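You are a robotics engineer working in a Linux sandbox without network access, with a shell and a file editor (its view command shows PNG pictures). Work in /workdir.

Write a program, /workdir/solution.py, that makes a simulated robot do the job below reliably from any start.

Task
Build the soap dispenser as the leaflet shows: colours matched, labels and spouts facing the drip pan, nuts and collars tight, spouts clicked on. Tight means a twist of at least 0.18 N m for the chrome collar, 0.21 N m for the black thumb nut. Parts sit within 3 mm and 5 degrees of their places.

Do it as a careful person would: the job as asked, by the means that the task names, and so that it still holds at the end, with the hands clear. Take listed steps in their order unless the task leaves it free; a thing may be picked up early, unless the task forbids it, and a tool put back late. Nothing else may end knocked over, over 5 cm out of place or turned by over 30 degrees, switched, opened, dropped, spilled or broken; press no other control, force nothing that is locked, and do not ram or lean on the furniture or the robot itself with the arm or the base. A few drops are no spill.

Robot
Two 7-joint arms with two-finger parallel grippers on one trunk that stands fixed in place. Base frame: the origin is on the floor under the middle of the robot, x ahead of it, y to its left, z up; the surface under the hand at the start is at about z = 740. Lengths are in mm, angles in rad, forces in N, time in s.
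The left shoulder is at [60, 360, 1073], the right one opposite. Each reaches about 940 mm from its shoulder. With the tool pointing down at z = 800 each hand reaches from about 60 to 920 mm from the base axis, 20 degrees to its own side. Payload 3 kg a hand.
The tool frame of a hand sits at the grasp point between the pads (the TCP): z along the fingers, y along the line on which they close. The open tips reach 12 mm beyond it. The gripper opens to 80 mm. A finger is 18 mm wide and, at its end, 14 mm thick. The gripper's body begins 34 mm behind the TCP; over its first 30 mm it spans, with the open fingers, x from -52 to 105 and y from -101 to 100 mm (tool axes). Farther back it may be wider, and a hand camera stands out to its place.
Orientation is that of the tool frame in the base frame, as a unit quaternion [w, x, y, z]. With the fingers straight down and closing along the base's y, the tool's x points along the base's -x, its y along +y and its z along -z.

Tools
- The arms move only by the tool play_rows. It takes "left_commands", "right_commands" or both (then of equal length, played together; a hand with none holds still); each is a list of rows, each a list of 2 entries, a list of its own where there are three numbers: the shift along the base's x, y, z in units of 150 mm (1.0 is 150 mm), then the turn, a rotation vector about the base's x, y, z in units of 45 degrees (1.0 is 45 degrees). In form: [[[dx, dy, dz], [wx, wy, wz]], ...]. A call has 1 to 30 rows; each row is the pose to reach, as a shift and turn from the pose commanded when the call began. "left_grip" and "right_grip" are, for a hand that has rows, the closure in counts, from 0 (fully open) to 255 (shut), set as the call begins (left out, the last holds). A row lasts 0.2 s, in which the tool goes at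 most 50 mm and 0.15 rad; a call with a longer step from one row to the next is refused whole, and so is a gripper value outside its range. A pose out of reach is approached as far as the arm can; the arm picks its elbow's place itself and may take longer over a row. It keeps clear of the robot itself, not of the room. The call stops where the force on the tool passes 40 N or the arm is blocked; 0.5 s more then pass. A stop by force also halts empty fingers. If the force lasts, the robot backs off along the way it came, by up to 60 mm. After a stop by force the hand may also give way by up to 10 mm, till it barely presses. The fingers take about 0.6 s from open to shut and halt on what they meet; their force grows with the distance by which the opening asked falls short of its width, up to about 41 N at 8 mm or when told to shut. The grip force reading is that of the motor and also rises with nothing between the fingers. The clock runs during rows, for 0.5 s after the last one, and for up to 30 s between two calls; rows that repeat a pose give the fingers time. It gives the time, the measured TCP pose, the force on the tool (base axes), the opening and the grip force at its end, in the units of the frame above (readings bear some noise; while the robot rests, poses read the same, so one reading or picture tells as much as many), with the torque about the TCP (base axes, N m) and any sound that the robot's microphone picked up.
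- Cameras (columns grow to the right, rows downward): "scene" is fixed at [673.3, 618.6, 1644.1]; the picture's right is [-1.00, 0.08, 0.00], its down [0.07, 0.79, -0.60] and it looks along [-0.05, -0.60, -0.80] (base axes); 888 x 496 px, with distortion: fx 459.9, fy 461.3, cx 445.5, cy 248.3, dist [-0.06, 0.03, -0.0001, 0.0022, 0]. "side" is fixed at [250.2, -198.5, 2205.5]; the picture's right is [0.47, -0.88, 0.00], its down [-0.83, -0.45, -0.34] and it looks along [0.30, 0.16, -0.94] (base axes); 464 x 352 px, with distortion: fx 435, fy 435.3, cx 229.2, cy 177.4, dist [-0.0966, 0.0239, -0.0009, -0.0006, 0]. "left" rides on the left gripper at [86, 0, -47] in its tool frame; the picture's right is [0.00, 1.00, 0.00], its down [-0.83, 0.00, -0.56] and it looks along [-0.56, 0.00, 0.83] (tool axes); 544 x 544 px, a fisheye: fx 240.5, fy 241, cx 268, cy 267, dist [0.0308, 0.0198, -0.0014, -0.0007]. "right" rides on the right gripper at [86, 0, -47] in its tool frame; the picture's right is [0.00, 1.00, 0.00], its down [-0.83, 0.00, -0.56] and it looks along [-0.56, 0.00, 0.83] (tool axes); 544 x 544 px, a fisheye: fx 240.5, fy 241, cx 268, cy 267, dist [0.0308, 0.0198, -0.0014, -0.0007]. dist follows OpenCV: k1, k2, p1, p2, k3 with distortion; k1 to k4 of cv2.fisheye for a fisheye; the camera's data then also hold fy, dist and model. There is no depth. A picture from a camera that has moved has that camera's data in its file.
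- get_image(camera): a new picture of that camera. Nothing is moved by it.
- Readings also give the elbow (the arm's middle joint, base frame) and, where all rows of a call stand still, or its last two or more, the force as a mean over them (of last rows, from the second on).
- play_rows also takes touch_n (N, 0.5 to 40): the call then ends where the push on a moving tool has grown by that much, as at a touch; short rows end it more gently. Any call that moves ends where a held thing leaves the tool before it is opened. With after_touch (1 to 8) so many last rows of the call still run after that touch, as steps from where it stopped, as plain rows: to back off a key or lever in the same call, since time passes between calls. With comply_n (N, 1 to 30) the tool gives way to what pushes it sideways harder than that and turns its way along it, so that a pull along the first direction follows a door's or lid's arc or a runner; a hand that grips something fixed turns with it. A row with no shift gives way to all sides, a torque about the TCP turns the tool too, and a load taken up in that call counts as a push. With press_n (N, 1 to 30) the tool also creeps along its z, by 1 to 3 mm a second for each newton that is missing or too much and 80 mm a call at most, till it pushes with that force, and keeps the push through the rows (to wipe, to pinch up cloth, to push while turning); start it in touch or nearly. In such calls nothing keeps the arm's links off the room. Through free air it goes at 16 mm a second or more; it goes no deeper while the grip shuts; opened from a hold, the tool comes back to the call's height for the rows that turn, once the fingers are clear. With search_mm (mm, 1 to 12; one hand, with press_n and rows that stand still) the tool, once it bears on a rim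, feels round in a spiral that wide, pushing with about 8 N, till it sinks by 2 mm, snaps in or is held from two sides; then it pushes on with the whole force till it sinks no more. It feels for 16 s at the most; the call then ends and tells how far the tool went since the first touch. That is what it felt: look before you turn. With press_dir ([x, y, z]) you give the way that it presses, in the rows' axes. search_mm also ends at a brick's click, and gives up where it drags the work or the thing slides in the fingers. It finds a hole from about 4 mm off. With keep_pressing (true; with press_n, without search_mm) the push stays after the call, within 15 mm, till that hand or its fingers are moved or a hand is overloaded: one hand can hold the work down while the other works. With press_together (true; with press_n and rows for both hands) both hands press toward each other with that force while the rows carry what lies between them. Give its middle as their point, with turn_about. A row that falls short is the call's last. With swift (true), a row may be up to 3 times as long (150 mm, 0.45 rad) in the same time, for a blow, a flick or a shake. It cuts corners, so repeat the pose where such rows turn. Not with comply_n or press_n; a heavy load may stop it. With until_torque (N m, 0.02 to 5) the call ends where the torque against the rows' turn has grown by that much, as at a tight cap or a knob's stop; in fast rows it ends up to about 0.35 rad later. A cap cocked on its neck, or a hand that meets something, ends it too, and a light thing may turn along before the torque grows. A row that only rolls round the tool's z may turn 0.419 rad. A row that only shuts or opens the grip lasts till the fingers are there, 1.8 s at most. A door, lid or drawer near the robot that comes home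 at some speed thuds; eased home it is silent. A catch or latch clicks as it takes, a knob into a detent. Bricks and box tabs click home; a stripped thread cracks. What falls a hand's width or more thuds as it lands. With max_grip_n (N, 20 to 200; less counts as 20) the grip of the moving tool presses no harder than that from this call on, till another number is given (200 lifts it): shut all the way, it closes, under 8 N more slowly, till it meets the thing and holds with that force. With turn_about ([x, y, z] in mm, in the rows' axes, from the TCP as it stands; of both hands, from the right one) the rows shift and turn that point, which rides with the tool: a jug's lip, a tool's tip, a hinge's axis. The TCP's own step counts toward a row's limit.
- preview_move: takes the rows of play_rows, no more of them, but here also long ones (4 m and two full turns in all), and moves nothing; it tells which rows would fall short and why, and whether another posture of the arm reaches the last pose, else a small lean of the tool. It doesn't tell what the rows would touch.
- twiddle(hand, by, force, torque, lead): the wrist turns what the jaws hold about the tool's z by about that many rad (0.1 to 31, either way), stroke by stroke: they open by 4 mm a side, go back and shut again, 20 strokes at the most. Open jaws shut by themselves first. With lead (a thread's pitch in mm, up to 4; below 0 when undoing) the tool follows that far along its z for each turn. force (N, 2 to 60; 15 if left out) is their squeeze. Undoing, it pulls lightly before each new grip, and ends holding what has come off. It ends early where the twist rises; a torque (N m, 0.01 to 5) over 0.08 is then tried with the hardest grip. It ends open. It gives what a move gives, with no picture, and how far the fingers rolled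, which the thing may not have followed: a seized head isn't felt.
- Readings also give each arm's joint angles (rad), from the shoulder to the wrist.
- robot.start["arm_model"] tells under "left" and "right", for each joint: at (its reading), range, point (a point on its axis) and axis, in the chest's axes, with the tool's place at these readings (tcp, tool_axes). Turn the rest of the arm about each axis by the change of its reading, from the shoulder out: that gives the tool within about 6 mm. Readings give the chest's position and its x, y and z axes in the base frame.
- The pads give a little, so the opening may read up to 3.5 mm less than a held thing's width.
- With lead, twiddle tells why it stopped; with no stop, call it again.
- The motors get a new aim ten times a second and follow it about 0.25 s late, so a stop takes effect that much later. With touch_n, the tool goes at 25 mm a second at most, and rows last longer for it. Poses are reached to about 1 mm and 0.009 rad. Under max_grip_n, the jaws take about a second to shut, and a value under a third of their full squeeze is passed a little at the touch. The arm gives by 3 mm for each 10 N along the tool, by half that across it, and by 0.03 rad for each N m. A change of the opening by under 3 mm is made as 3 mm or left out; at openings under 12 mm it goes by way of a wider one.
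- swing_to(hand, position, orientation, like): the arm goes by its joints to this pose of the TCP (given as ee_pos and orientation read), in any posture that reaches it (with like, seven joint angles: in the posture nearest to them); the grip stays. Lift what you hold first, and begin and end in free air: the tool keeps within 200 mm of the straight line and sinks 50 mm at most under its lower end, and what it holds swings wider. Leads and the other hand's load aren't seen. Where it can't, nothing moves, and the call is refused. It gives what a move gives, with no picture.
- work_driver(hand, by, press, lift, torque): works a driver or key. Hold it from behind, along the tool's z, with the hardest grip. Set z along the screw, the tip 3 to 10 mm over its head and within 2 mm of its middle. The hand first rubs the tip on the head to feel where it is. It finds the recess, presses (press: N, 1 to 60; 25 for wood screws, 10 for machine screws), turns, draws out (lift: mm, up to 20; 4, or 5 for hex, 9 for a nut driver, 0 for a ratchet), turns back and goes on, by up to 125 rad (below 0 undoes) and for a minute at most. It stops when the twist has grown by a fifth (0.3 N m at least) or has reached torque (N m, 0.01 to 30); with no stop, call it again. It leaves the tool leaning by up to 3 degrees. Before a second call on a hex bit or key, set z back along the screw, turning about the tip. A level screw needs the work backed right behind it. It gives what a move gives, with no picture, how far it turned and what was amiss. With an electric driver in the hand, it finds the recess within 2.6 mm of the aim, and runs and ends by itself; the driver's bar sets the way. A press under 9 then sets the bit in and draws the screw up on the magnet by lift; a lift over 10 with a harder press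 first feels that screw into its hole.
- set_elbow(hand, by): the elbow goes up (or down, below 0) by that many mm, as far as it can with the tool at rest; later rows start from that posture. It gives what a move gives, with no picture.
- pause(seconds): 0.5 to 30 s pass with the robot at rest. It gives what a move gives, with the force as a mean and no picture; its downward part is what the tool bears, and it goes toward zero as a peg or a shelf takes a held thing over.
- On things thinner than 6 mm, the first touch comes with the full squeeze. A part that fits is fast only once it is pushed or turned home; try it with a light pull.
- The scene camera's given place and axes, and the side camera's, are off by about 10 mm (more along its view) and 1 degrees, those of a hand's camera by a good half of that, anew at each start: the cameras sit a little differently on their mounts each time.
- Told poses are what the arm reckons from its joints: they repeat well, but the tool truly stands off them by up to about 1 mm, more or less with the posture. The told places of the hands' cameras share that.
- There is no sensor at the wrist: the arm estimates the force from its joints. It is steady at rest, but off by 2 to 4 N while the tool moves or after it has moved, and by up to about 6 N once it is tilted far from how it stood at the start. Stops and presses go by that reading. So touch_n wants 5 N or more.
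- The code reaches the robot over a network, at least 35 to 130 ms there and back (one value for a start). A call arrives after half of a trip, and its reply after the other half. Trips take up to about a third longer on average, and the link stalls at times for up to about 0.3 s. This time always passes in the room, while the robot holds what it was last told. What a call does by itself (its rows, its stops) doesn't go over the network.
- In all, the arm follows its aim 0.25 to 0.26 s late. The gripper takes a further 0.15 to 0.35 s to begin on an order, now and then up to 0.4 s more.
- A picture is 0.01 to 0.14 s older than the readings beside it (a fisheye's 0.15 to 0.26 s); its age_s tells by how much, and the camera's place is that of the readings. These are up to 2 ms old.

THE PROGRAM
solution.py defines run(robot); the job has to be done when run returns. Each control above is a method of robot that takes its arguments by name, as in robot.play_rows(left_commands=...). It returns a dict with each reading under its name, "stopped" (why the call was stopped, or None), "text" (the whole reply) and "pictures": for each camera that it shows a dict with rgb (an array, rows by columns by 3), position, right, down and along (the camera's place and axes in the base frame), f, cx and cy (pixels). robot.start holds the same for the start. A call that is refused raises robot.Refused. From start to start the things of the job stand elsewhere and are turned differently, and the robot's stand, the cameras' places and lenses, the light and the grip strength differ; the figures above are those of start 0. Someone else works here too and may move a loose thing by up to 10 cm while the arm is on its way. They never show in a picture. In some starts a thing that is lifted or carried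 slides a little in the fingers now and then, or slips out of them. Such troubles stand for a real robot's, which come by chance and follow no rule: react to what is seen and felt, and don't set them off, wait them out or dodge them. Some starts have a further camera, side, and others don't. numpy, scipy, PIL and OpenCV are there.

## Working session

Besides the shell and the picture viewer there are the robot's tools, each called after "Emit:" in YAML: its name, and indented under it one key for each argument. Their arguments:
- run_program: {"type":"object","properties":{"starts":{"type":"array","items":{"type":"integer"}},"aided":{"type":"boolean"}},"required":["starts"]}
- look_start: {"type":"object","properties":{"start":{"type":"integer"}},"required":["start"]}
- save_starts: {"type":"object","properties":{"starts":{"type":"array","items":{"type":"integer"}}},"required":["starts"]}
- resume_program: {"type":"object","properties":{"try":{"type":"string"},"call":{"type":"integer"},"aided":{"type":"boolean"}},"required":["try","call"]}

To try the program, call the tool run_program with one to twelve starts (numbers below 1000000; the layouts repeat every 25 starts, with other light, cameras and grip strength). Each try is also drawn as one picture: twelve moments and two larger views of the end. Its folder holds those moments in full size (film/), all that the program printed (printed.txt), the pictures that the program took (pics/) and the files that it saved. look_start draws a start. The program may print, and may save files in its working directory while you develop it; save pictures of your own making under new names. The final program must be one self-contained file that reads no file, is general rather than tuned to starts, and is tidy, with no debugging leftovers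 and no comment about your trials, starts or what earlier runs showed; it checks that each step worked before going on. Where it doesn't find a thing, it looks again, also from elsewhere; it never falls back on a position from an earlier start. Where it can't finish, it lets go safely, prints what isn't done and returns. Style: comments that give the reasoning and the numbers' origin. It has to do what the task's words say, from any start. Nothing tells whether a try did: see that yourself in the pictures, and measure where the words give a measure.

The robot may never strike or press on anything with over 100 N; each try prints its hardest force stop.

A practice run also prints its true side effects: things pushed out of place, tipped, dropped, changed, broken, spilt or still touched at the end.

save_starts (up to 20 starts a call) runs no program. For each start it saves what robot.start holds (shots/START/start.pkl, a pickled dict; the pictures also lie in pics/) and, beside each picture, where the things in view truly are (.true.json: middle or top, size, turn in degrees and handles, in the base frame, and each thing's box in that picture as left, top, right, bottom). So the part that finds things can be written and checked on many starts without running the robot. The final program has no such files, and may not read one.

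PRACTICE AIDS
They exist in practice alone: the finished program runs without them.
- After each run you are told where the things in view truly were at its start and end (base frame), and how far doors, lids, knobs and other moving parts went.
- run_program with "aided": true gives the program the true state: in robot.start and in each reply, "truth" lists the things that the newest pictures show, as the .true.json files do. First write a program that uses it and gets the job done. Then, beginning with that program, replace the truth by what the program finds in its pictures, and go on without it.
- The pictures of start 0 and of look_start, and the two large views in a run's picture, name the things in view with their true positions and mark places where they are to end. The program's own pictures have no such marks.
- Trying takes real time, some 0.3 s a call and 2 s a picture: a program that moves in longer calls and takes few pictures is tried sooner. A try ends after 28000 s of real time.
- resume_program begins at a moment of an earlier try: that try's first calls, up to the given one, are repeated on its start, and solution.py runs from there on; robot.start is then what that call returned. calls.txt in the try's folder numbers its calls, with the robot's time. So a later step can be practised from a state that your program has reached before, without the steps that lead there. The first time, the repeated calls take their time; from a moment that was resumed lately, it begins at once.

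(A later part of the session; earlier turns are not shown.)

View /workdir/v/m0.png

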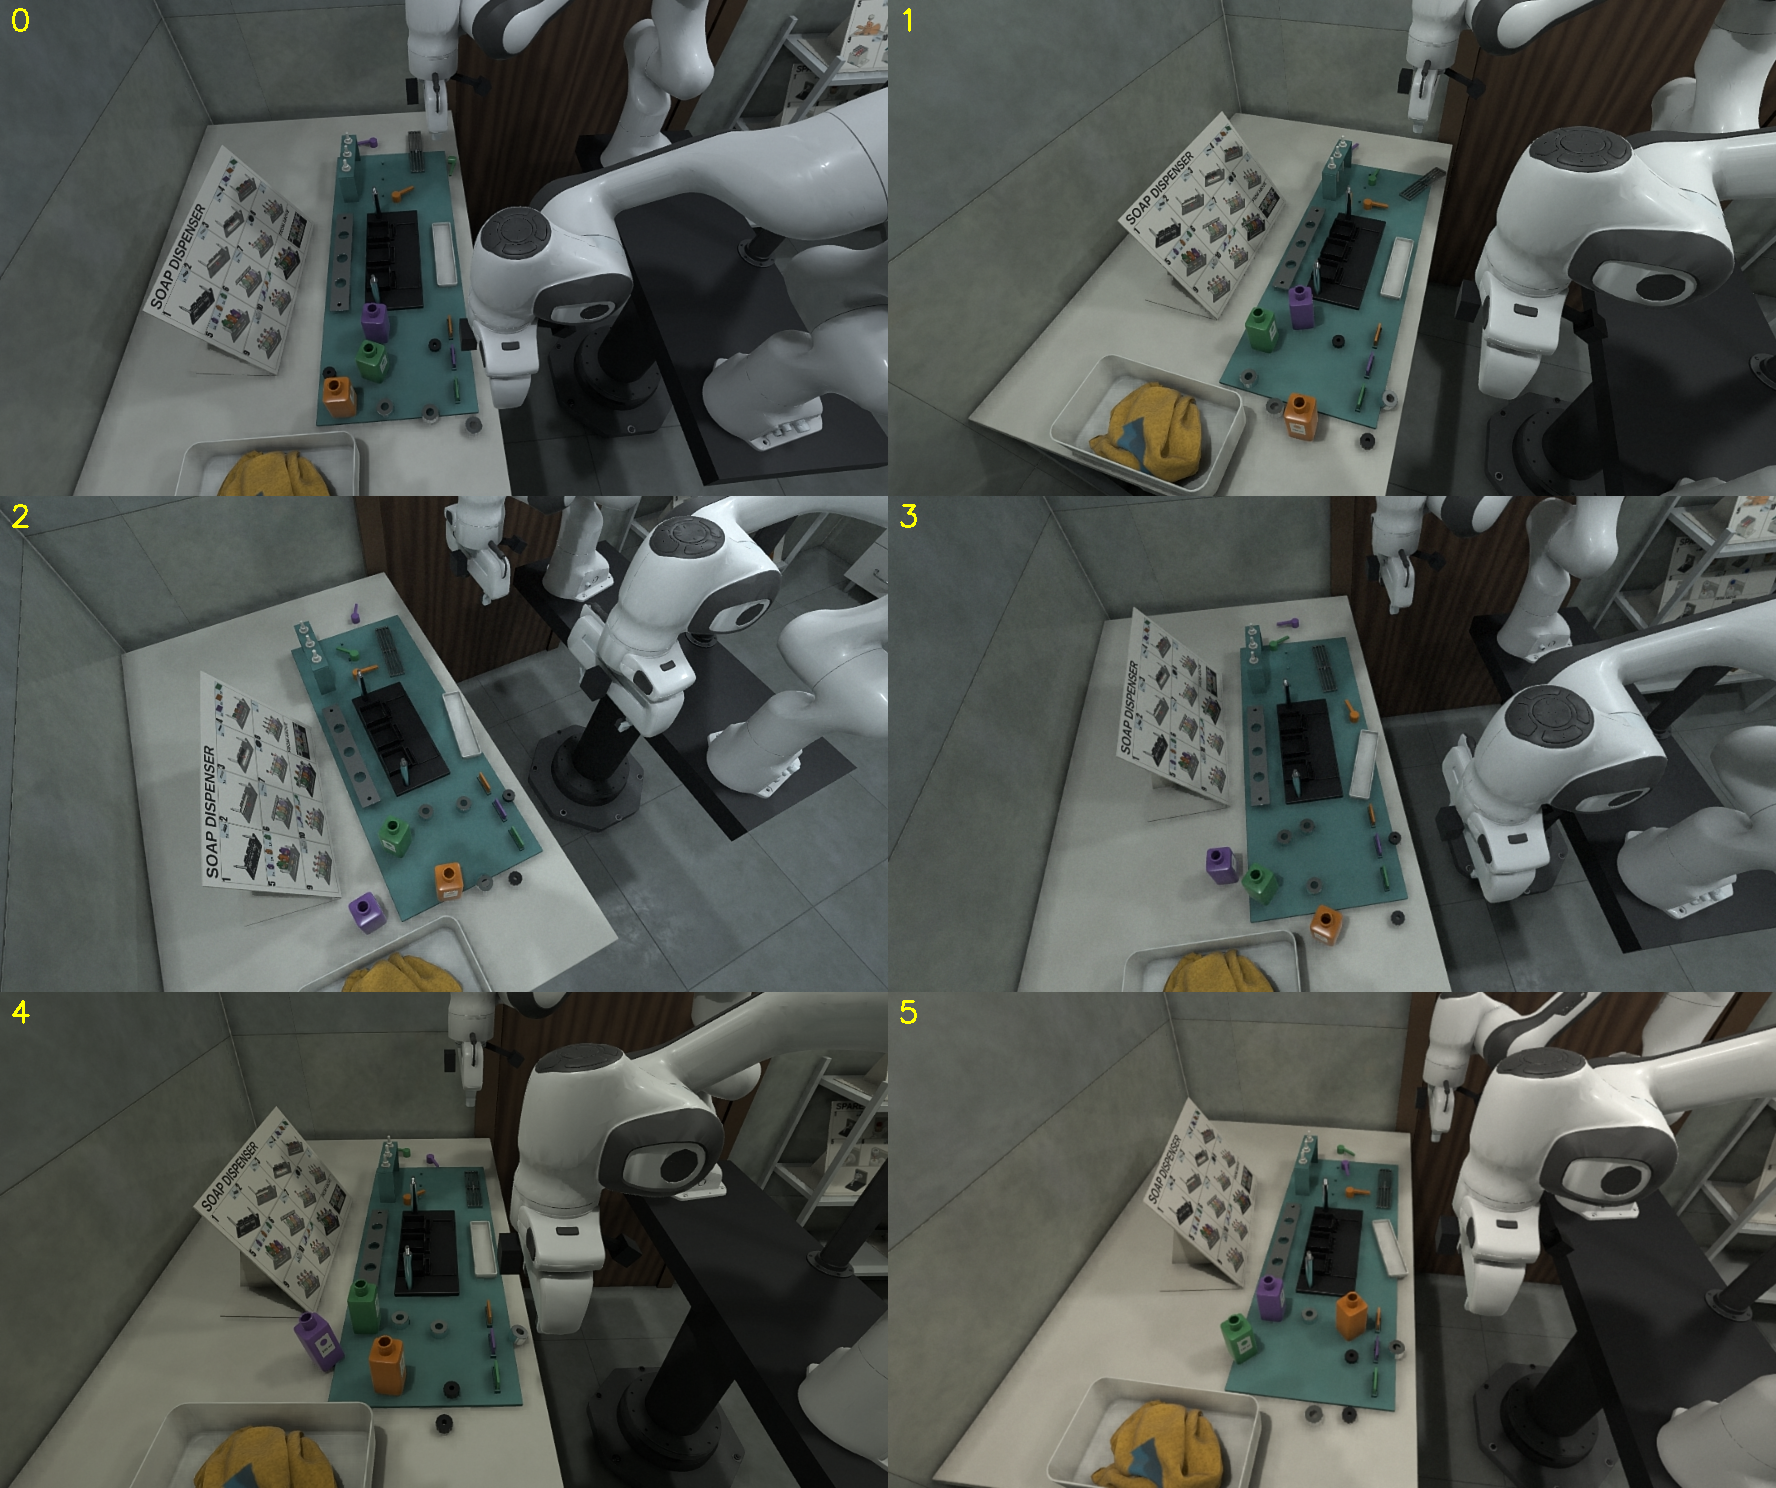

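View /workdir/v/m1.png

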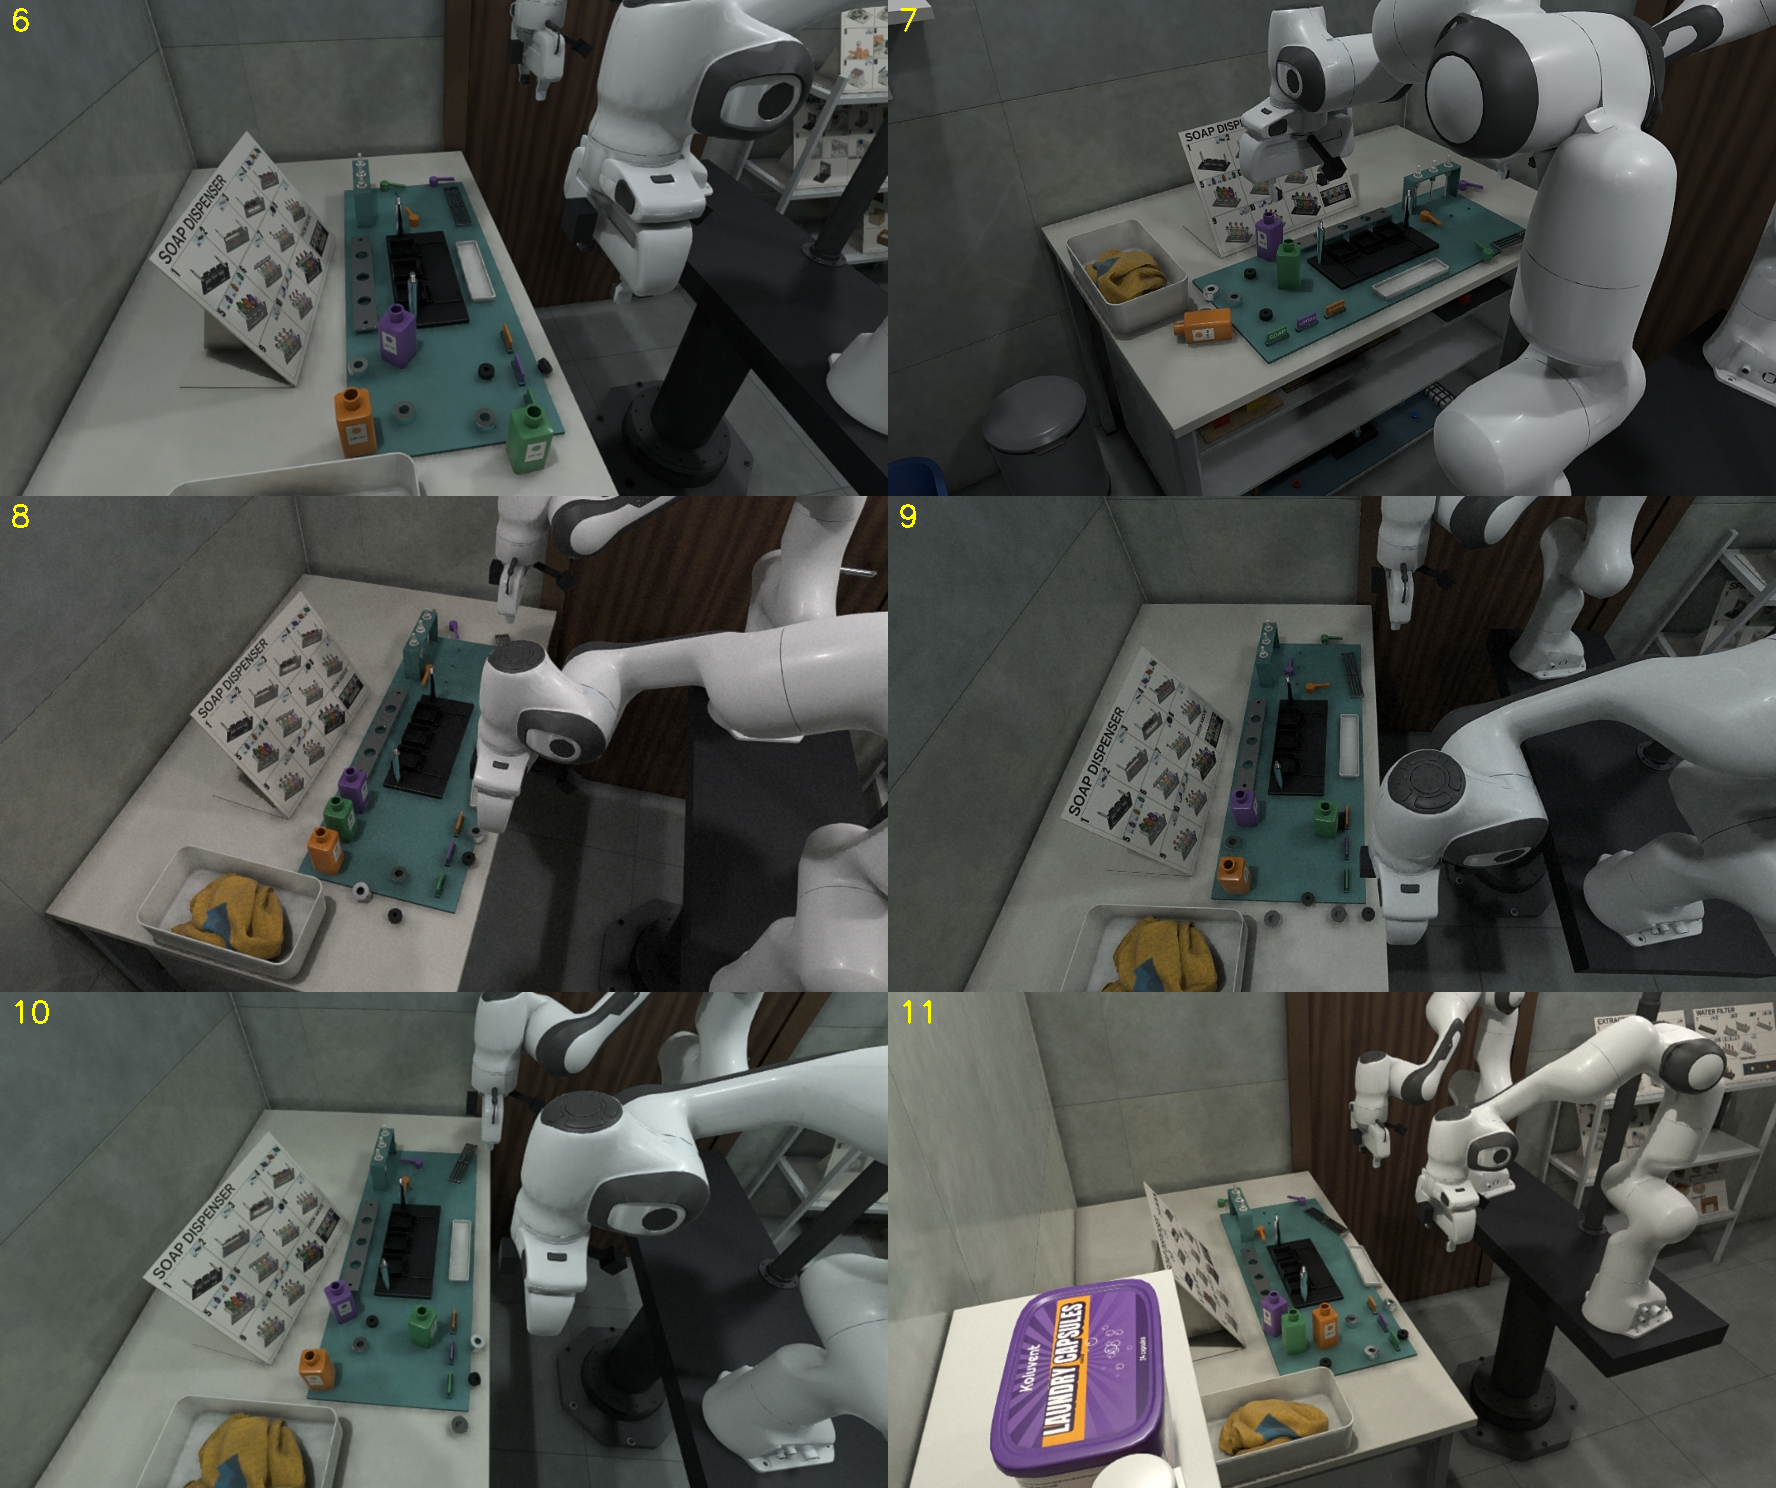

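View /workdir/v/m2.png

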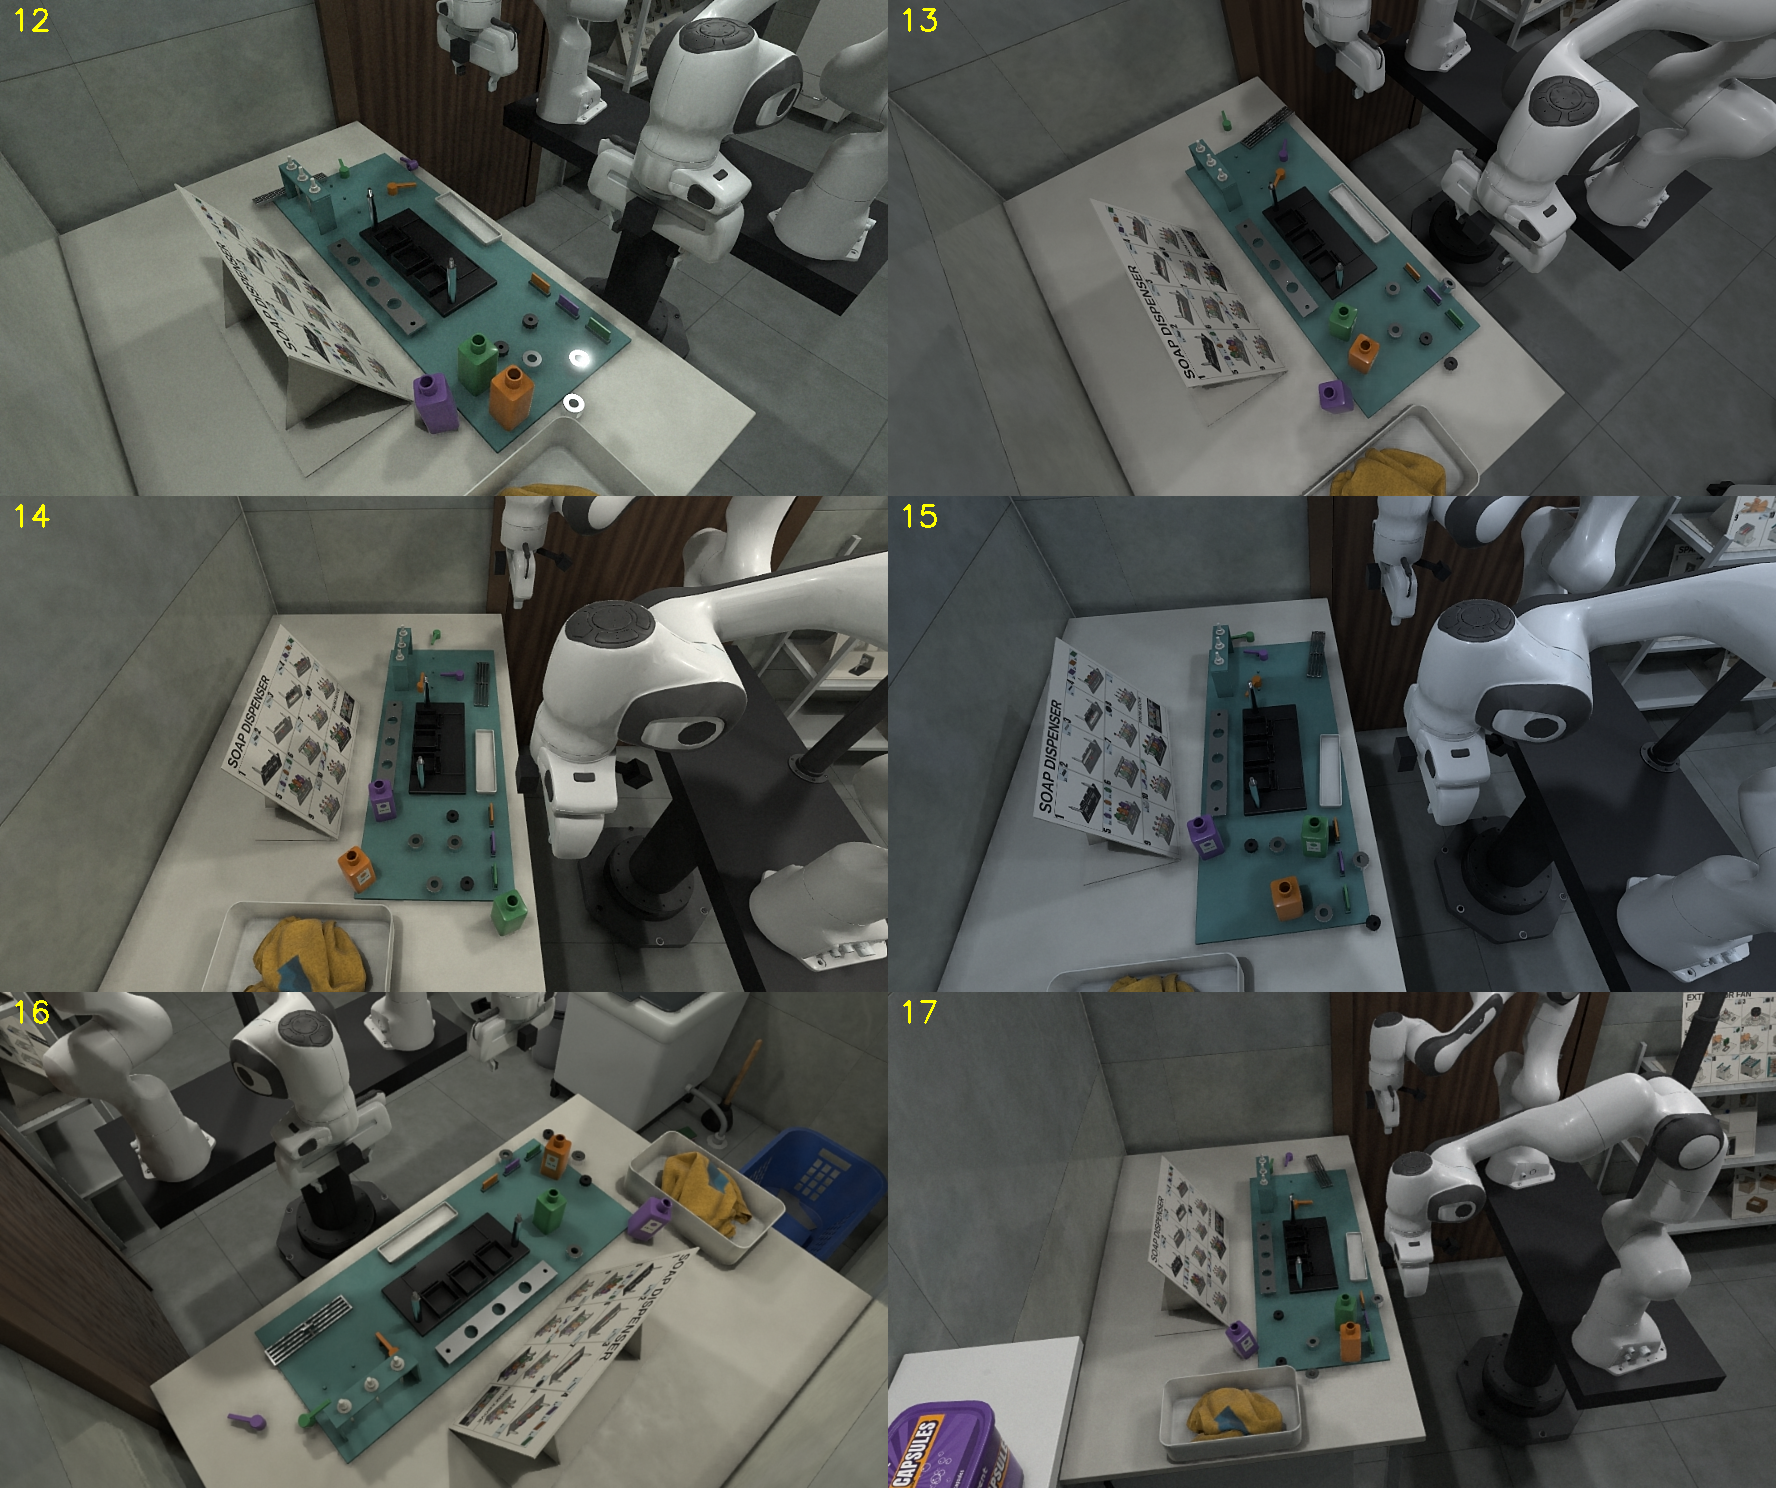

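View /workdir/v/m3.png

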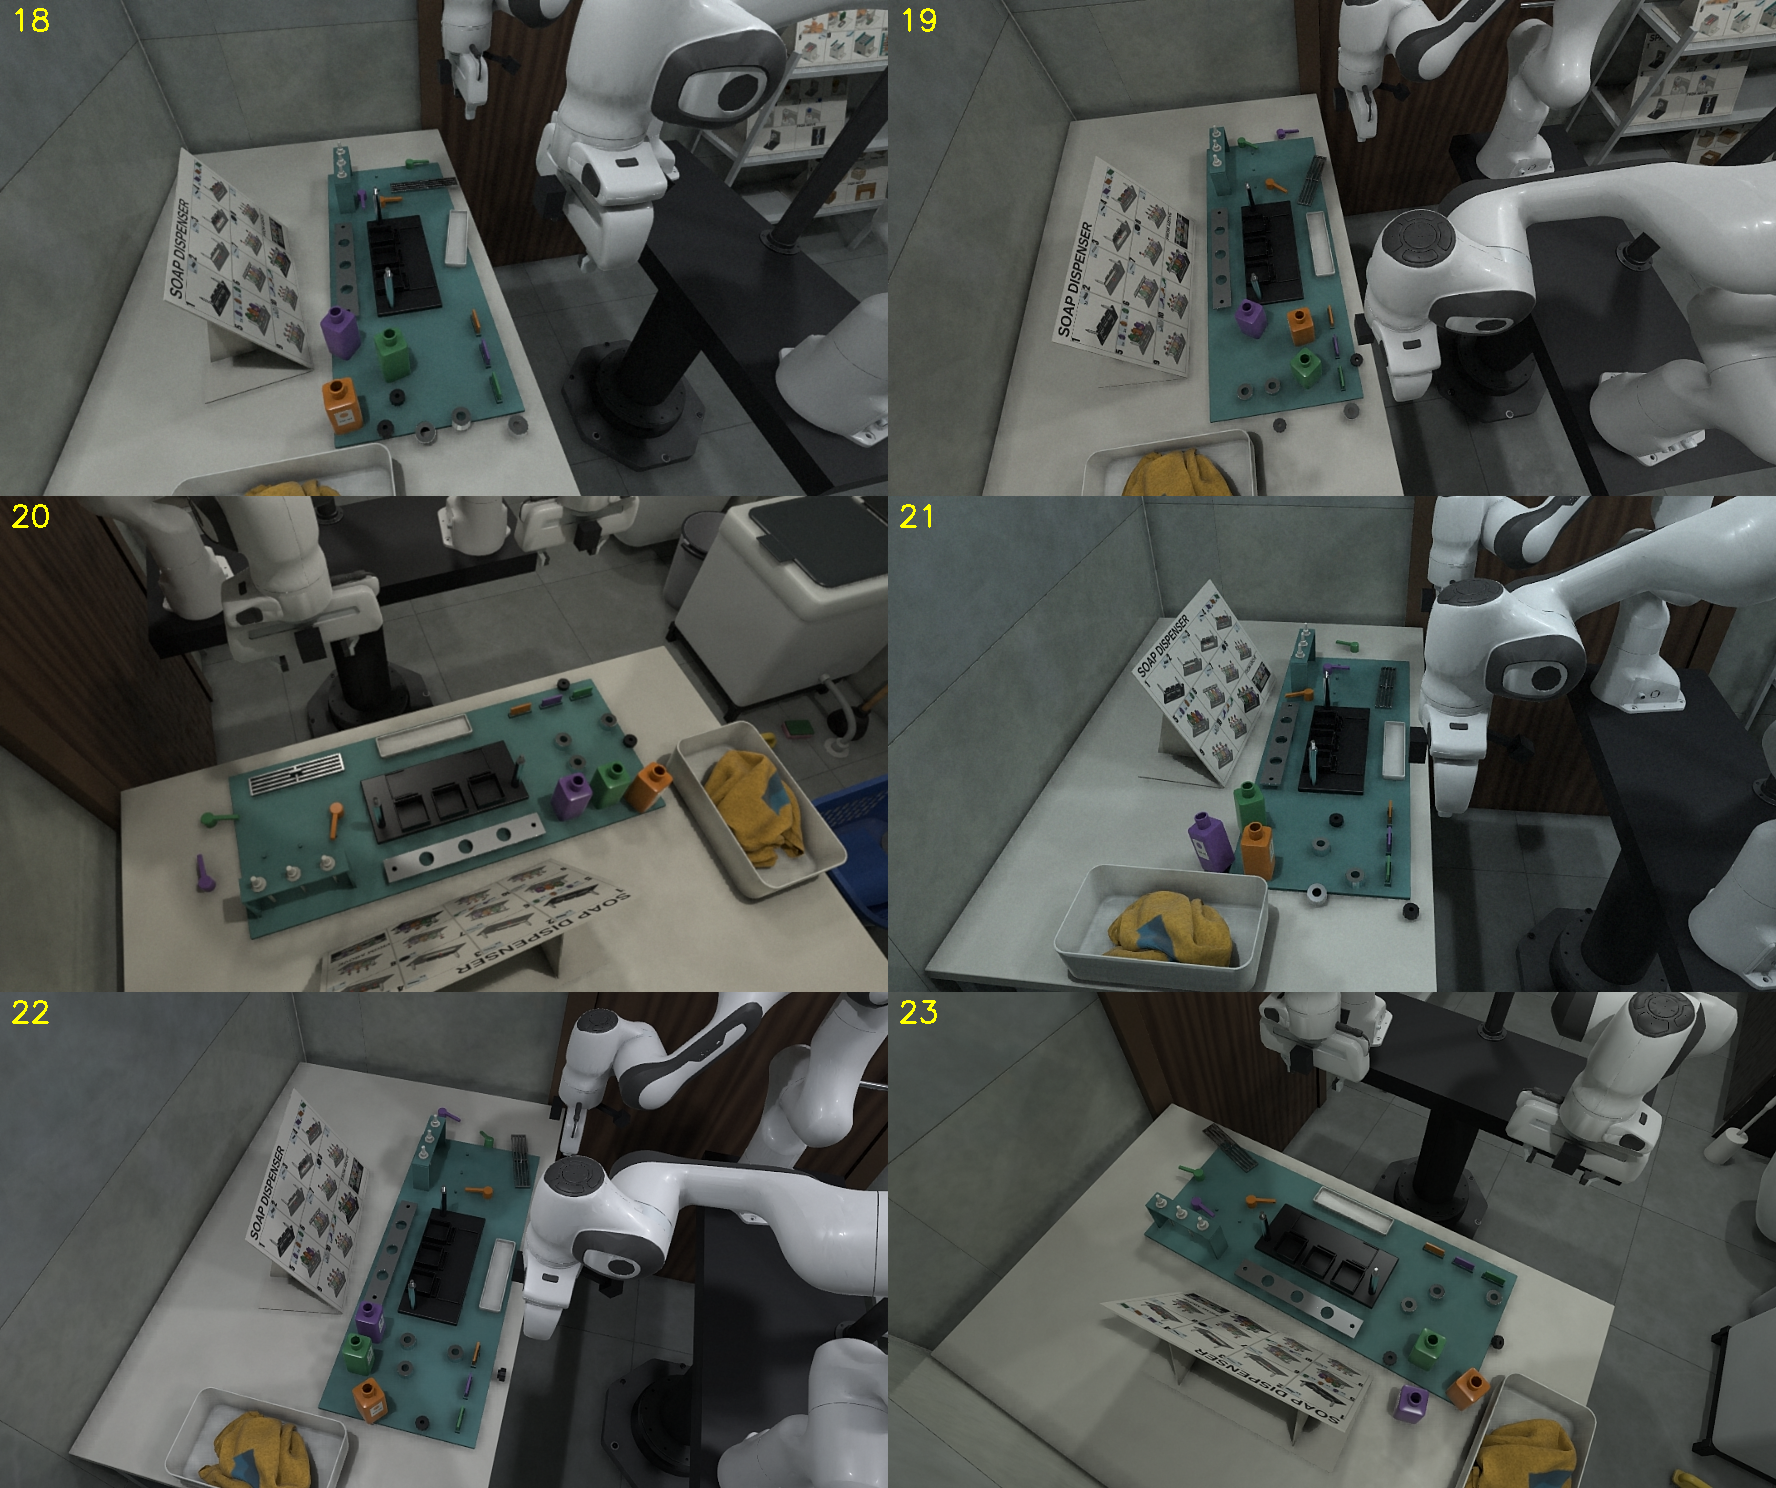

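```bash
cd /workdir; cat > tr.py <<'E'
import json,glob,pickle,numpy as np
def truth(i):
    d={}
    for f in glob.glob(f'shots/{i}/pics/*.true.json'):
        for t in json.load(open(f))['things']:
            d[(t['name'],tuple(t['centre']))]=t
    return sorted(d.values(),key=lambda t:t['name'])
if __name__=='__main__':
  names=set()
  for i in range(25):
    T=truth(i)
    s=pickle.load(open(f'shots/{i}/start.pkl','rb'))
    bar=[t for t in T if 'bar' in t['name']]
    print(i,list(s['pictures']),s['left_ee_pos'],s['right_ee_pos'],'bar',[(b['centre'],b['yaw']) for b in bar],len(T),'tilted:',[(t['name'],t['tilt'],t['centre'][2]) for t in T if t['tilt']>0])
    names|={(t['name'],tuple(t['size'])) for t in T}
  print(sorted(names))
E
python3 tr.py
```

```text
0 ['scene', 'right', 'left', 'side'] [581.1, 326.5, 1015.5] [634.4, -144.7, 1091.7] bar [([871.0, -60.0, 762.0], -90.0)] 16 tilted: [('green spout', 90, 749.0)]
1 ['scene', 'right', 'left', 'side'] [467.4, 301.3, 1067.1] [628.5, -170.4, 1100.3] bar [([871.0, -60.0, 762.0], -90.0)] 16 tilted: []
2 ['scene', 'right', 'left', 'side'] [490.9, 233.5, 1087.9] [509.5, -157.2, 1034.6] bar [([871.0, -60.0, 762.0], -90.0)] 16 tilted: []
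3 ['scene', 'right', 'left', 'side'] [548.8, 328.6, 1055.2] [540.3, -216.5, 1066.1] bar [([871.0, -60.0, 762.0], -90.0)] 16 tilted: []
4 ['scene', 'right', 'left', 'side'] [600.2, 333.5, 1008.4] [656.0, -197.2, 1068.5] bar [([871.0, -60.0, 762.0], -90.0)] 16 tilted: [('purple flask', 10, 800.0)]
5 ['scene', 'right', 'left', 'side'] [527.4, 277.9, 1076.6] [532.5, -239.0, 1007.3] bar [([871.0, -60.0, 762.0], -90.0)] 16 tilted: []
6 ['scene', 'right', 'left', 'side'] [588.0, 312.8, 1051.7] [512.8, -192.8, 1092.4] bar [([871.0, -60.0, 762.0], -90.0)] 16 tilted: []
7 ['scene', 'right', 'left', 'side'] [602.7, 292.5, 1081.0] [504.8, -158.4, 1030.6] bar [([871.0, -10.0, 762.0], -90.0)] 16 tilted: [('orange flask', 90, 764.0)]
8 ['scene', 'right', 'left', 'side'] [528.1, 256.5, 1029.6] [601.6, -185.3, 1078.8] bar [([871.0, -60.0, 762.0], -90.0)] 16 tilted: []
9 ['scene', 'right', 'left', 'side'] [563.7, 411.2, 1008.8] [540.7, -112.8, 1094.1] bar [([871.0, -10.0, 762.0], -90.0)] 16 tilted: [('green spout', 90, 749.0)]
10 ['scene', 'right', 'left', 'side'] [517.1, 310.7, 1080.8] [574.4, -122.5, 1031.6] bar [([871.0, -10.0, 762.0], -90.0)] 16 tilted: [('chrome collar', 19, 754.0), ('green spout', 19, 751.0)]
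11 ['scene', 'right', 'left', 'side'] [521.8, 259.7, 1019.2] [502.7, -204.3, 997.9] bar [([871.0, -60.0, 762.0], -90.0)] 16 tilted: [('chrome collar', 25, 755.0), ('white drip pan', 12, 754.0)]
12 ['scene', 'right', 'left', 'side'] [634.8, 264.7, 996.8] [514.5, -231.6, 1026.2] bar [([871.0, -110.0, 762.0], -90.0)] 16 tilted: [('purple flask', 11, 799.0), ('steel grid', 13, 756.0)]
13 ['scene', 'right', 'left', 'side'] [627.7, 295.0, 1062.9] [597.1, -118.6, 1081.4] bar [([871.0, -10.0, 762.0], -90.0)] 16 tilted: [('chrome collar', 27, 756.0), ('purple flask', 13, 799.0)]
14 ['scene', 'right', 'left', 'side'] [581.8, 322.9, 1094.7] [576.7, -232.2, 1079.3] bar [([871.0, -60.0, 762.0], -90.0)] 16 tilted: []
15 ['scene', 'right', 'left', 'side'] [508.7, 159.0, 1040.6] [476.7, -246.3, 1044.9] bar [([871.0, -110.0, 762.0], -90.0)] 16 tilted: []
16 ['scene', 'right', 'left', 'side'] [543.7, 262.2, 1002.3] [582.6, -176.0, 1012.7] bar [([871.0, -60.0, 762.0], -90.0)] 16 tilted: [('green spout', 22, 764.0), ('purple flask', 16, 799.0)]
17 ['scene', 'right', 'left', 'side'] [575.4, 344.4, 1057.9] [512.0, -211.5, 1079.4] bar [([871.0, -60.0, 762.0], -90.0)] 16 tilted: [('purple flask', 13, 799.0)]
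18 ['scene', 'right', 'left', 'side'] [559.2, 229.5, 1096.7] [585.6, -225.8, 1061.8] bar [([871.0, -110.0, 762.0], -90.0)] 16 tilted: [('chrome collar', 24, 755.0)]
19 ['scene', 'right', 'left', 'side'] [567.3, 220.7, 1042.2] [512.5, -301.4, 1012.0] bar [([871.0, -160.0, 762.0], -90.0)] 16 tilted: []
20 ['scene', 'right', 'left', 'side'] [530.0, 337.3, 1055.7] [650.2, -119.3, 1086.0] bar [([871.0, 40.0, 762.0], -90.0)] 16 tilted: []
21 ['scene', 'right', 'left', 'side'] [564.2, 354.7, 1033.1] [536.4, -146.2, 1003.3] bar [([871.0, -60.0, 762.0], -90.0)] 16 tilted: [('chrome collar', 18, 754.0), ('purple flask', 13, 799.0)]
22 ['scene', 'right', 'left', 'side'] [530.5, 276.8, 1097.3] [529.3, -197.2, 992.6] bar [([871.0, 40.0, 762.0], -90.0)] 16 tilted: [('green spout', 20, 751.0)]
23 ['scene', 'right', 'left', 'side'] [576.2, 275.2, 1083.2] [584.4, -174.7, 1076.3] bar [([871.0, -60.0, 762.0], -90.0)] 16 tilted: []
24 ['scene', 'right', 'left', 'side'] [523.4, 250.4, 1089.9] [529.5, -226.6, 1012.6] bar [([871.0, -10.0, 762.0], -90.0)] 16 tilted: []
[('chrome collar', (34.0, 34.0, 18.0)), ('green flask', (48.0, 48.0, 111.0)), ('green name tile', (44.0, 4.0, 28.0)), ('green spout', (24.0, 70.0, 23.0)), ('orange flask', (48.0, 48.0, 111.0)), ('orange name tile', (44.0, 4.0, 28.0)), ('orange spout', (24.0, 70.0, 23.0)), ('purple flask', (48.0, 48.0, 111.0)), ('purple name tile', (44.0, 4.0, 28.0)), ('steel grid', (182.0, 39.0, 20.0)), ('steel locking bar', (290.0, 42.0, 5.0)), ('white drip pan', (190.0, 47.0, 14.0)), ('white pump', (24.0, 24.0, 121.0))]
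```

```bash
cd /workdir; cat > lib0.py <<'E'
import numpy as np, cv2, time, pickle
from scipy.spatial.transform import Rotation as Rot
def q2R(q): return Rot.from_quat([q[1],q[2],q[3],q[0]]).as_matrix()
def R2q(R):
    q=Rot.from_matrix(R).as_quat(); return [float(q[3]),float(q[0]),float(q[1]),float(q[2])]
DOWN=np.diag([-1.,1,-1])
def Rz(a): return Rot.from_euler('z',a,degrees=True).as_matrix()
def Ry(a): return Rot.from_euler('y',a,degrees=True).as_matrix()
def Rx(a): return Rot.from_euler('x',a,degrees=True).as_matrix()
class Cam:
    def __init__(s,p):
        s.p=np.array(p['position'],float); s.R=np.array([p['right'],p['down'],p['along']],float)
        s.f=p['f']; s.fy=p.get('fy',p['f']); s.cx=p['cx']; s.cy=p['cy']; s.d=np.array(p['dist'],float); s.fish=p['model']=='fisheye'
        s.rgb=p.get('rgb')
    def proj(s,P):
        P=np.asarray(P,float); c=(P-s.p)@s.R.T
        x,y,z=c[...,0],c[...,1],c[...,2]
        if s.fish:
            r=np.hypot(x,y)+1e-9; t=np.arctan2(r,z); t2=t*t; k=s.d
            td=t*(1+t2*(k[0]+t2*(k[1]+t2*(k[2]+t2*k[3]))))
            u=x/r*td; v=y/r*td
        else:
            x=x/z;y=y/z;r2=x*x+y*y;k=s.d
            g=1+r2*(k[0]+r2*(k[1]+r2*k[4]))
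            u=x*g+2*k[2]*x*y+k[3]*(r2+2*x*x); v=y*g+k[2]*(r2+2*y*y)+2*k[3]*x*y
        return np.stack([u*s.f+s.cx,v*s.fy+s.cy],-1)
    def ray(s,uv):
        uv=np.asarray(uv,float); u=(uv[...,0]-s.cx)/s.f; v=(uv[...,1]-s.cy)/s.fy
        if s.fish:
            td=np.hypot(u,v)+1e-12; t=td.copy(); k=s.d
            for _ in range(10):
                t2=t*t; t=td/(1+t2*(k[0]+t2*(k[1]+t2*(k[2]+t2*k[3]))))
            c=np.stack([u/td*np.sin(t),v/td*np.sin(t),np.cos(t)],-1)
        else:
            x,y=u.copy(),v.copy();k=s.d
            for _ in range(10):
                r2=x*x+y*y;g=1+r2*(k[0]+r2*(k[1]+r2*k[4]))
                x,y=(u-2*k[2]*x*y-k[3]*(r2+2*x*x))/g,(v-k[2]*(r2+2*y*y)-2*k[3]*x*y)/g
            c=np.stack([x,y,np.ones_like(x)],-1); c/=np.linalg.norm(c,axis=-1,keepdims=True)
        return c@s.R
    def atz(s,uv,z):
        d=s.ray(uv); return s.p+d*((z-s.p[2])/d[...,2])[...,None]
def tri(cams,uvs):
    A=np.zeros((3,3));b=np.zeros(3)
    for c,uv in zip(cams,uvs):
        d=c.ray(uv);M=np.eye(3)-np.outer(d,d);A+=M;b+=M@c.p
    return np.linalg.solve(A,b)
E
python3 -c "
from lib0 import *
s=pickle.load(open('shots/0/start.pkl','rb'))
c=Cam(s['pictures']['scene']);d=Cam(s['pictures']['side'])
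print(c.atz([276,374],742),c.atz([313,223],742))
print(tri([c,d],[[143,311],[247,19]]),tri([c,d],[[222,146],[370,90]]))
print('mat',c.atz([317,424],748),c.atz([478,412],748),c.atz([445,152],748),c.atz([338,158],748))
print('base',c.atz([367,213],756),c.atz([417,211],756),c.atz([423,306],756))
"

```

```text
[992.01988432 229.9245153  742.        ] [ 950.7098873  -174.75984363  742.        ]
[1142.48247102  221.47998899 1018.20042915] [1133.54637753 -249.73594943  955.87264697]
mat [897.60529801 339.94988689 748.        ] [586.98969513 341.40693827 748.        ] [ 588.1748184 -410.317991   748.       ] [ 899.13816429 -412.16956069  748.        ]
base [ 809.15985252 -184.45585358  756.        ] [ 679.97375707 -180.23477015  756.        ] [679.85386213 101.73220858 756.        ]
```

```bash
cd /workdir; cat > arm0.py <<'E'
class Arms:
    def __init__(s,robot):
        s.r=robot; s.last=robot.start; s.cmd={}
        for h in('left','right'): s.sync(h)
        s.n=0
    def pose(s,h): return np.array(s.last[h+'_ee_pos'],float),q2R(s.last[h+'_orientation'])
    def sync(s,h): s.cmd[h]=s.pose(h)
    def rows(s,h,p,R,v=45,w=0.14,hold=0):
        p0,R0=s.cmd[h]; dp=np.array(p,float)-p0; rv=Rot.from_matrix(R@R0.T).as_rotvec()
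        n=max(1,int(np.ceil(max(np.linalg.norm(dp)/v,np.linalg.norm(rv)/w))))
        return dp,rv,n
    def go(s,h,p=None,R=None,v=45,w=0.14,grip=None,hold=0,verbose=False,**kw):
        p=s.cmd[h][0] if p is None else np.array(p,float); R=s.cmd[h][1] if R is None else R
        while True:
            p0,R0=s.cmd[h]
            dp,rv,n=s.rows(h,p,R,v,w); m=min(n,30-hold)
            rows=[[(dp*k/n/150).tolist(),(rv*k/n/(np.pi/4)).tolist()] for k in range(1,m+1)]
            if m==n: rows+=[rows[-1]]*hold
            a={h+'_commands':rows}
            if grip is not None: a[h+'_grip']=int(grip)
            t=time.time()
            s.last=s.r.play_rows(**a,**kw)
            if verbose: print(s.last['text'],list(s.last.get('pictures',{})),time.time()-t)
            if s.last['stopped']:
                print('STOP',s.last['stopped']); s.sync(h); return s.last
            s.cmd[h]=(p0+dp*m/n,Rot.from_rotvec(rv*m/n).as_matrix()@R0)
            if m==n:
                pp,RR=s.pose(h); e=np.linalg.norm(pp-p); er=np.linalg.norm(Rot.from_matrix(RR@R.T).as_rotvec())
                if e>1.5 or er>0.02: print('off',h,(pp-p).round(1),round(er,3))
                return s.last
    def pic(s,cam,name=None):
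        r=s.r.get_image(camera=cam); p=r['pictures'][cam]
        if name: pickle.dump({'pic':dict(p),'read':{k:v for k,v in r.items() if k!='pictures'}},open(name+'.pkl','wb'))
        return Cam(p)
E
cat > e1.py <<'E'
def run(robot):
    A=Arms(robot)
    A.go('right',[800,-60,1000],Ry(-35)@DOWN,verbose=True)
    A.pic('right','l0')
    k=1
    for y in (-130,10,130):
      for x,z in ((930,1010),(900,900)):
        A.go('right',[x+(y>0)*20,y,z],Ry(-25)@DOWN)
        A.pic('right',f'l{k}');k+=1
    r=robot.get_image(camera='scene'); print(r['text'],r.keys())
    print(robot.preview_move(right_commands=[[[3,0,0],[0,0,0]]]))
E
cat lib0.py arm0.py e1.py > solution.py
```

```text
(no output)
```

Emit:
run_program:
  starts: [0]
  aided: true

```text
start 0: the program ran to its end; ended at 13 s after 16 calls; force stops 1, the hardest at 40 N; side effects: sd bar is still touched; picture: runs/003_start0/film.png
truly, at the start (base frame, mm): white drip pan middle [623.0, -60.0, 755.0], turned -90.0 degrees; steel grid middle [674.0, -449.0, 758.0], turned -89.0 degrees; green flask middle [791.0, 227.0, 803.0], turned -113.0 degrees; green name tile middle [628.0, 285.0, 762.0], turned -90.0 degrees; white pump middle [858.0, -290.0, 812.0], turned -90.0 degrees; orange flask middle [853.0, 295.0, 803.0], turned -90.0 degrees; orange name tile middle [628.0, 145.0, 762.0], turned -90.0 degrees; white pump middle [858.0, -345.0, 812.0], turned -90.0 degrees; purple flask middle [785.0, 141.0, 803.0], turned 82.0 degrees; purple name tile middle [628.0, 215.0, 762.0], turned -90.0 degrees; white pump middle [858.0, -400.0, 812.0], turned -90.0 degrees; steel locking bar middle [871.0, -60.0, 762.0], turned -90.0 degrees; chrome collar middle [602.0, 357.0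, 749.0], turned 118.0 degrees; green spout middle [576.0, -377.0, 749.0], turned -104.0 degrees; chrome collar middle [771.0, 309.0, 757.0], turned 61.0 degrees; orange spout middle [717.0, -270.0, 759.0], turned -57.0 degrees
truly, at the end (base frame, mm): white drip pan middle [623.0, -60.0, 755.0], turned -90.0 degrees; steel grid middle [674.0, -449.0, 758.0], turned -89.0 degrees; green flask middle [791.0, 227.0, 803.0], turned -114.0 degrees; green name tile middle [628.0, 285.0, 762.0], turned -90.0 degrees; white pump middle [858.0, -290.0, 812.0], turned -90.0 degrees; orange flask middle [853.0, 295.0, 803.0], turned -90.0 degrees; orange name tile middle [628.0, 145.0, 762.0], turned -90.0 degrees; white pump middle [858.0, -345.0, 812.0], turned -90.0 degrees; purple flask middle [785.0, 141.0, 803.0], turned 82.0 degrees; purple name tile middle [628.0, 215.0, 762.0], turned -90.0 degrees; white pump middle [858.0, -400.0, 812.0], turned -90.0 degrees; steel locking bar middle [869.0, -60.0, 763.0], turned -90.0 degrees; chrome collar middle [602.0, 357.0, 749.0], turned 118.0 degrees; green spout middle [576.0, -377.0, 749.0], turned -104.0 degrees; chrome collar middle [771.0, 309.0, 757.0], turned 61.0 degrees; orange spout middle [717.0, -270.0, 759.0], turned -57.0 degrees
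 the last pose from here)', 'right hand would fall short': 'row 1 (row 1: the arm is stretched; short by 438.0 mm and 0.0 rad; no clear posture reaches the last pose from here)', 'truth': [{'name': 'white drip pan', 'centre': [623.0, -60.0, 755.0], 'size': [190.0, 47.0, 14.0], 'yaw': -90.0, 'tilt': 0, 'foot_top_z': [748.0, 762.0]}, {'name': 'steel grid', 'centre': [674.0, -449.0, 758.0], 'size': [182.0, 39.0, 20.0], 'yaw': -89.0, 'tilt': 0, 'foot_top_z': [748.0, 768.0]}, {'name': 'green flask', 'centre': [791.0, 227.0, 803.0], 'size': [48.0, 48.0, 111.0], 'yaw': -114.0, 'tilt': 0, 'foot_top_z': [748.0, 859.0]}, {'name': 'green name tile', 'centre': [628.0, 285.0, 762.0], 'size': [44.0, 4.0, 28.0], 'yaw': -90.0, 'tilt': 0, 'foot_top_z': [748.0, 776.0]}, {'name': 'white pump', 'centre': [858.0, -290.0, 812.0], 'size': [24.0, 24.0, 121.0], 'yaw': -90.0, 'tilt': 0, 'foot_top_z': [752.0, 873.0]}, {'name': 'orange flask', 'centre': [853.0, 295.0, 803.0], 'size': [48.0, 48.0, 111.0], 'yaw': -90.0, 'tilt': 0, 'foot_top_z': [748.0, 859.0]}, {'name': 'orange name tile', 'centre': [628.0, 145.0, 762.0], 'size': [44.0, 4.0, 28.0], 'yaw': -90.0, 'tilt': 0, 'foot_top_z': [748.0, 776.0]}, {'name': 'white pump', 'centre': [858.0, -345.0, 812.0], 'size': [24.0, 24.0, 121.0], 'yaw': -90.0, 'tilt': 0, 'foot_top_z': [752.0, 873.0]}, {'name': 'purple flask', 'centre': [785.0, 141.0, 803.0], 'size': [48.0, 48.0, 111.0], 'yaw': 82.0, 'tilt': 0, 'foot_top_z': [748.0, 859.0]}, {'name': 'purple name tile', 'centre': [628.0, 215.0, 762.0], 'size': [44.0, 4.0, 28.0], 'yaw': -90.0, 'tilt': 0, 'foot_top_z': [748.0, 776.0]}, {'name': 'white pump', 'centre': [858.0, -400.0, 812.0], 'size': [24.0, 24.0, 121.0], 'yaw': -90.0, 'tilt': 0, 'foot_top_z': [752.0, 873.0]}, {'name': 'steel locking bar', 'centre':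 [869.0, -60.0, 762.0], 'size': [290.0, 42.0, 5.0], 'yaw': -90.0, 'tilt': 0, 'foot_top_z': [760.0, 765.0]}, {'name': 'chrome collar', 'centre': [602.0, 357.0, 749.0], 'size': [34.0, 34.0, 18.0], 'yaw': 118.0, 'tilt': 0, 'foot_top_z': [740.0, 758.0]}, {'name': 'green spout', 'centre': [576.0, -377.0, 749.0], 'size': [24.0, 70.0, 23.0], 'yaw': -104.0, 'tilt': 90, 'foot_top_z': [732.0, 765.0]}, {'name': 'chrome collar', 'centre': [771.0, 309.0, 757.0], 'size': [34.0, 34.0, 18.0], 'yaw': 61.0, 'tilt': 0, 'foot_top_z': [748.0, 766.0]}, {'name': 'orange spout', 'centre': [717.0, -270.0, 759.0], 'size': [24.0, 70.0, 23.0], 'yaw': -57.0, 'tilt': 0, 'foot_top_z': [748.0, 771.0]}], 'pictures': {}}
```

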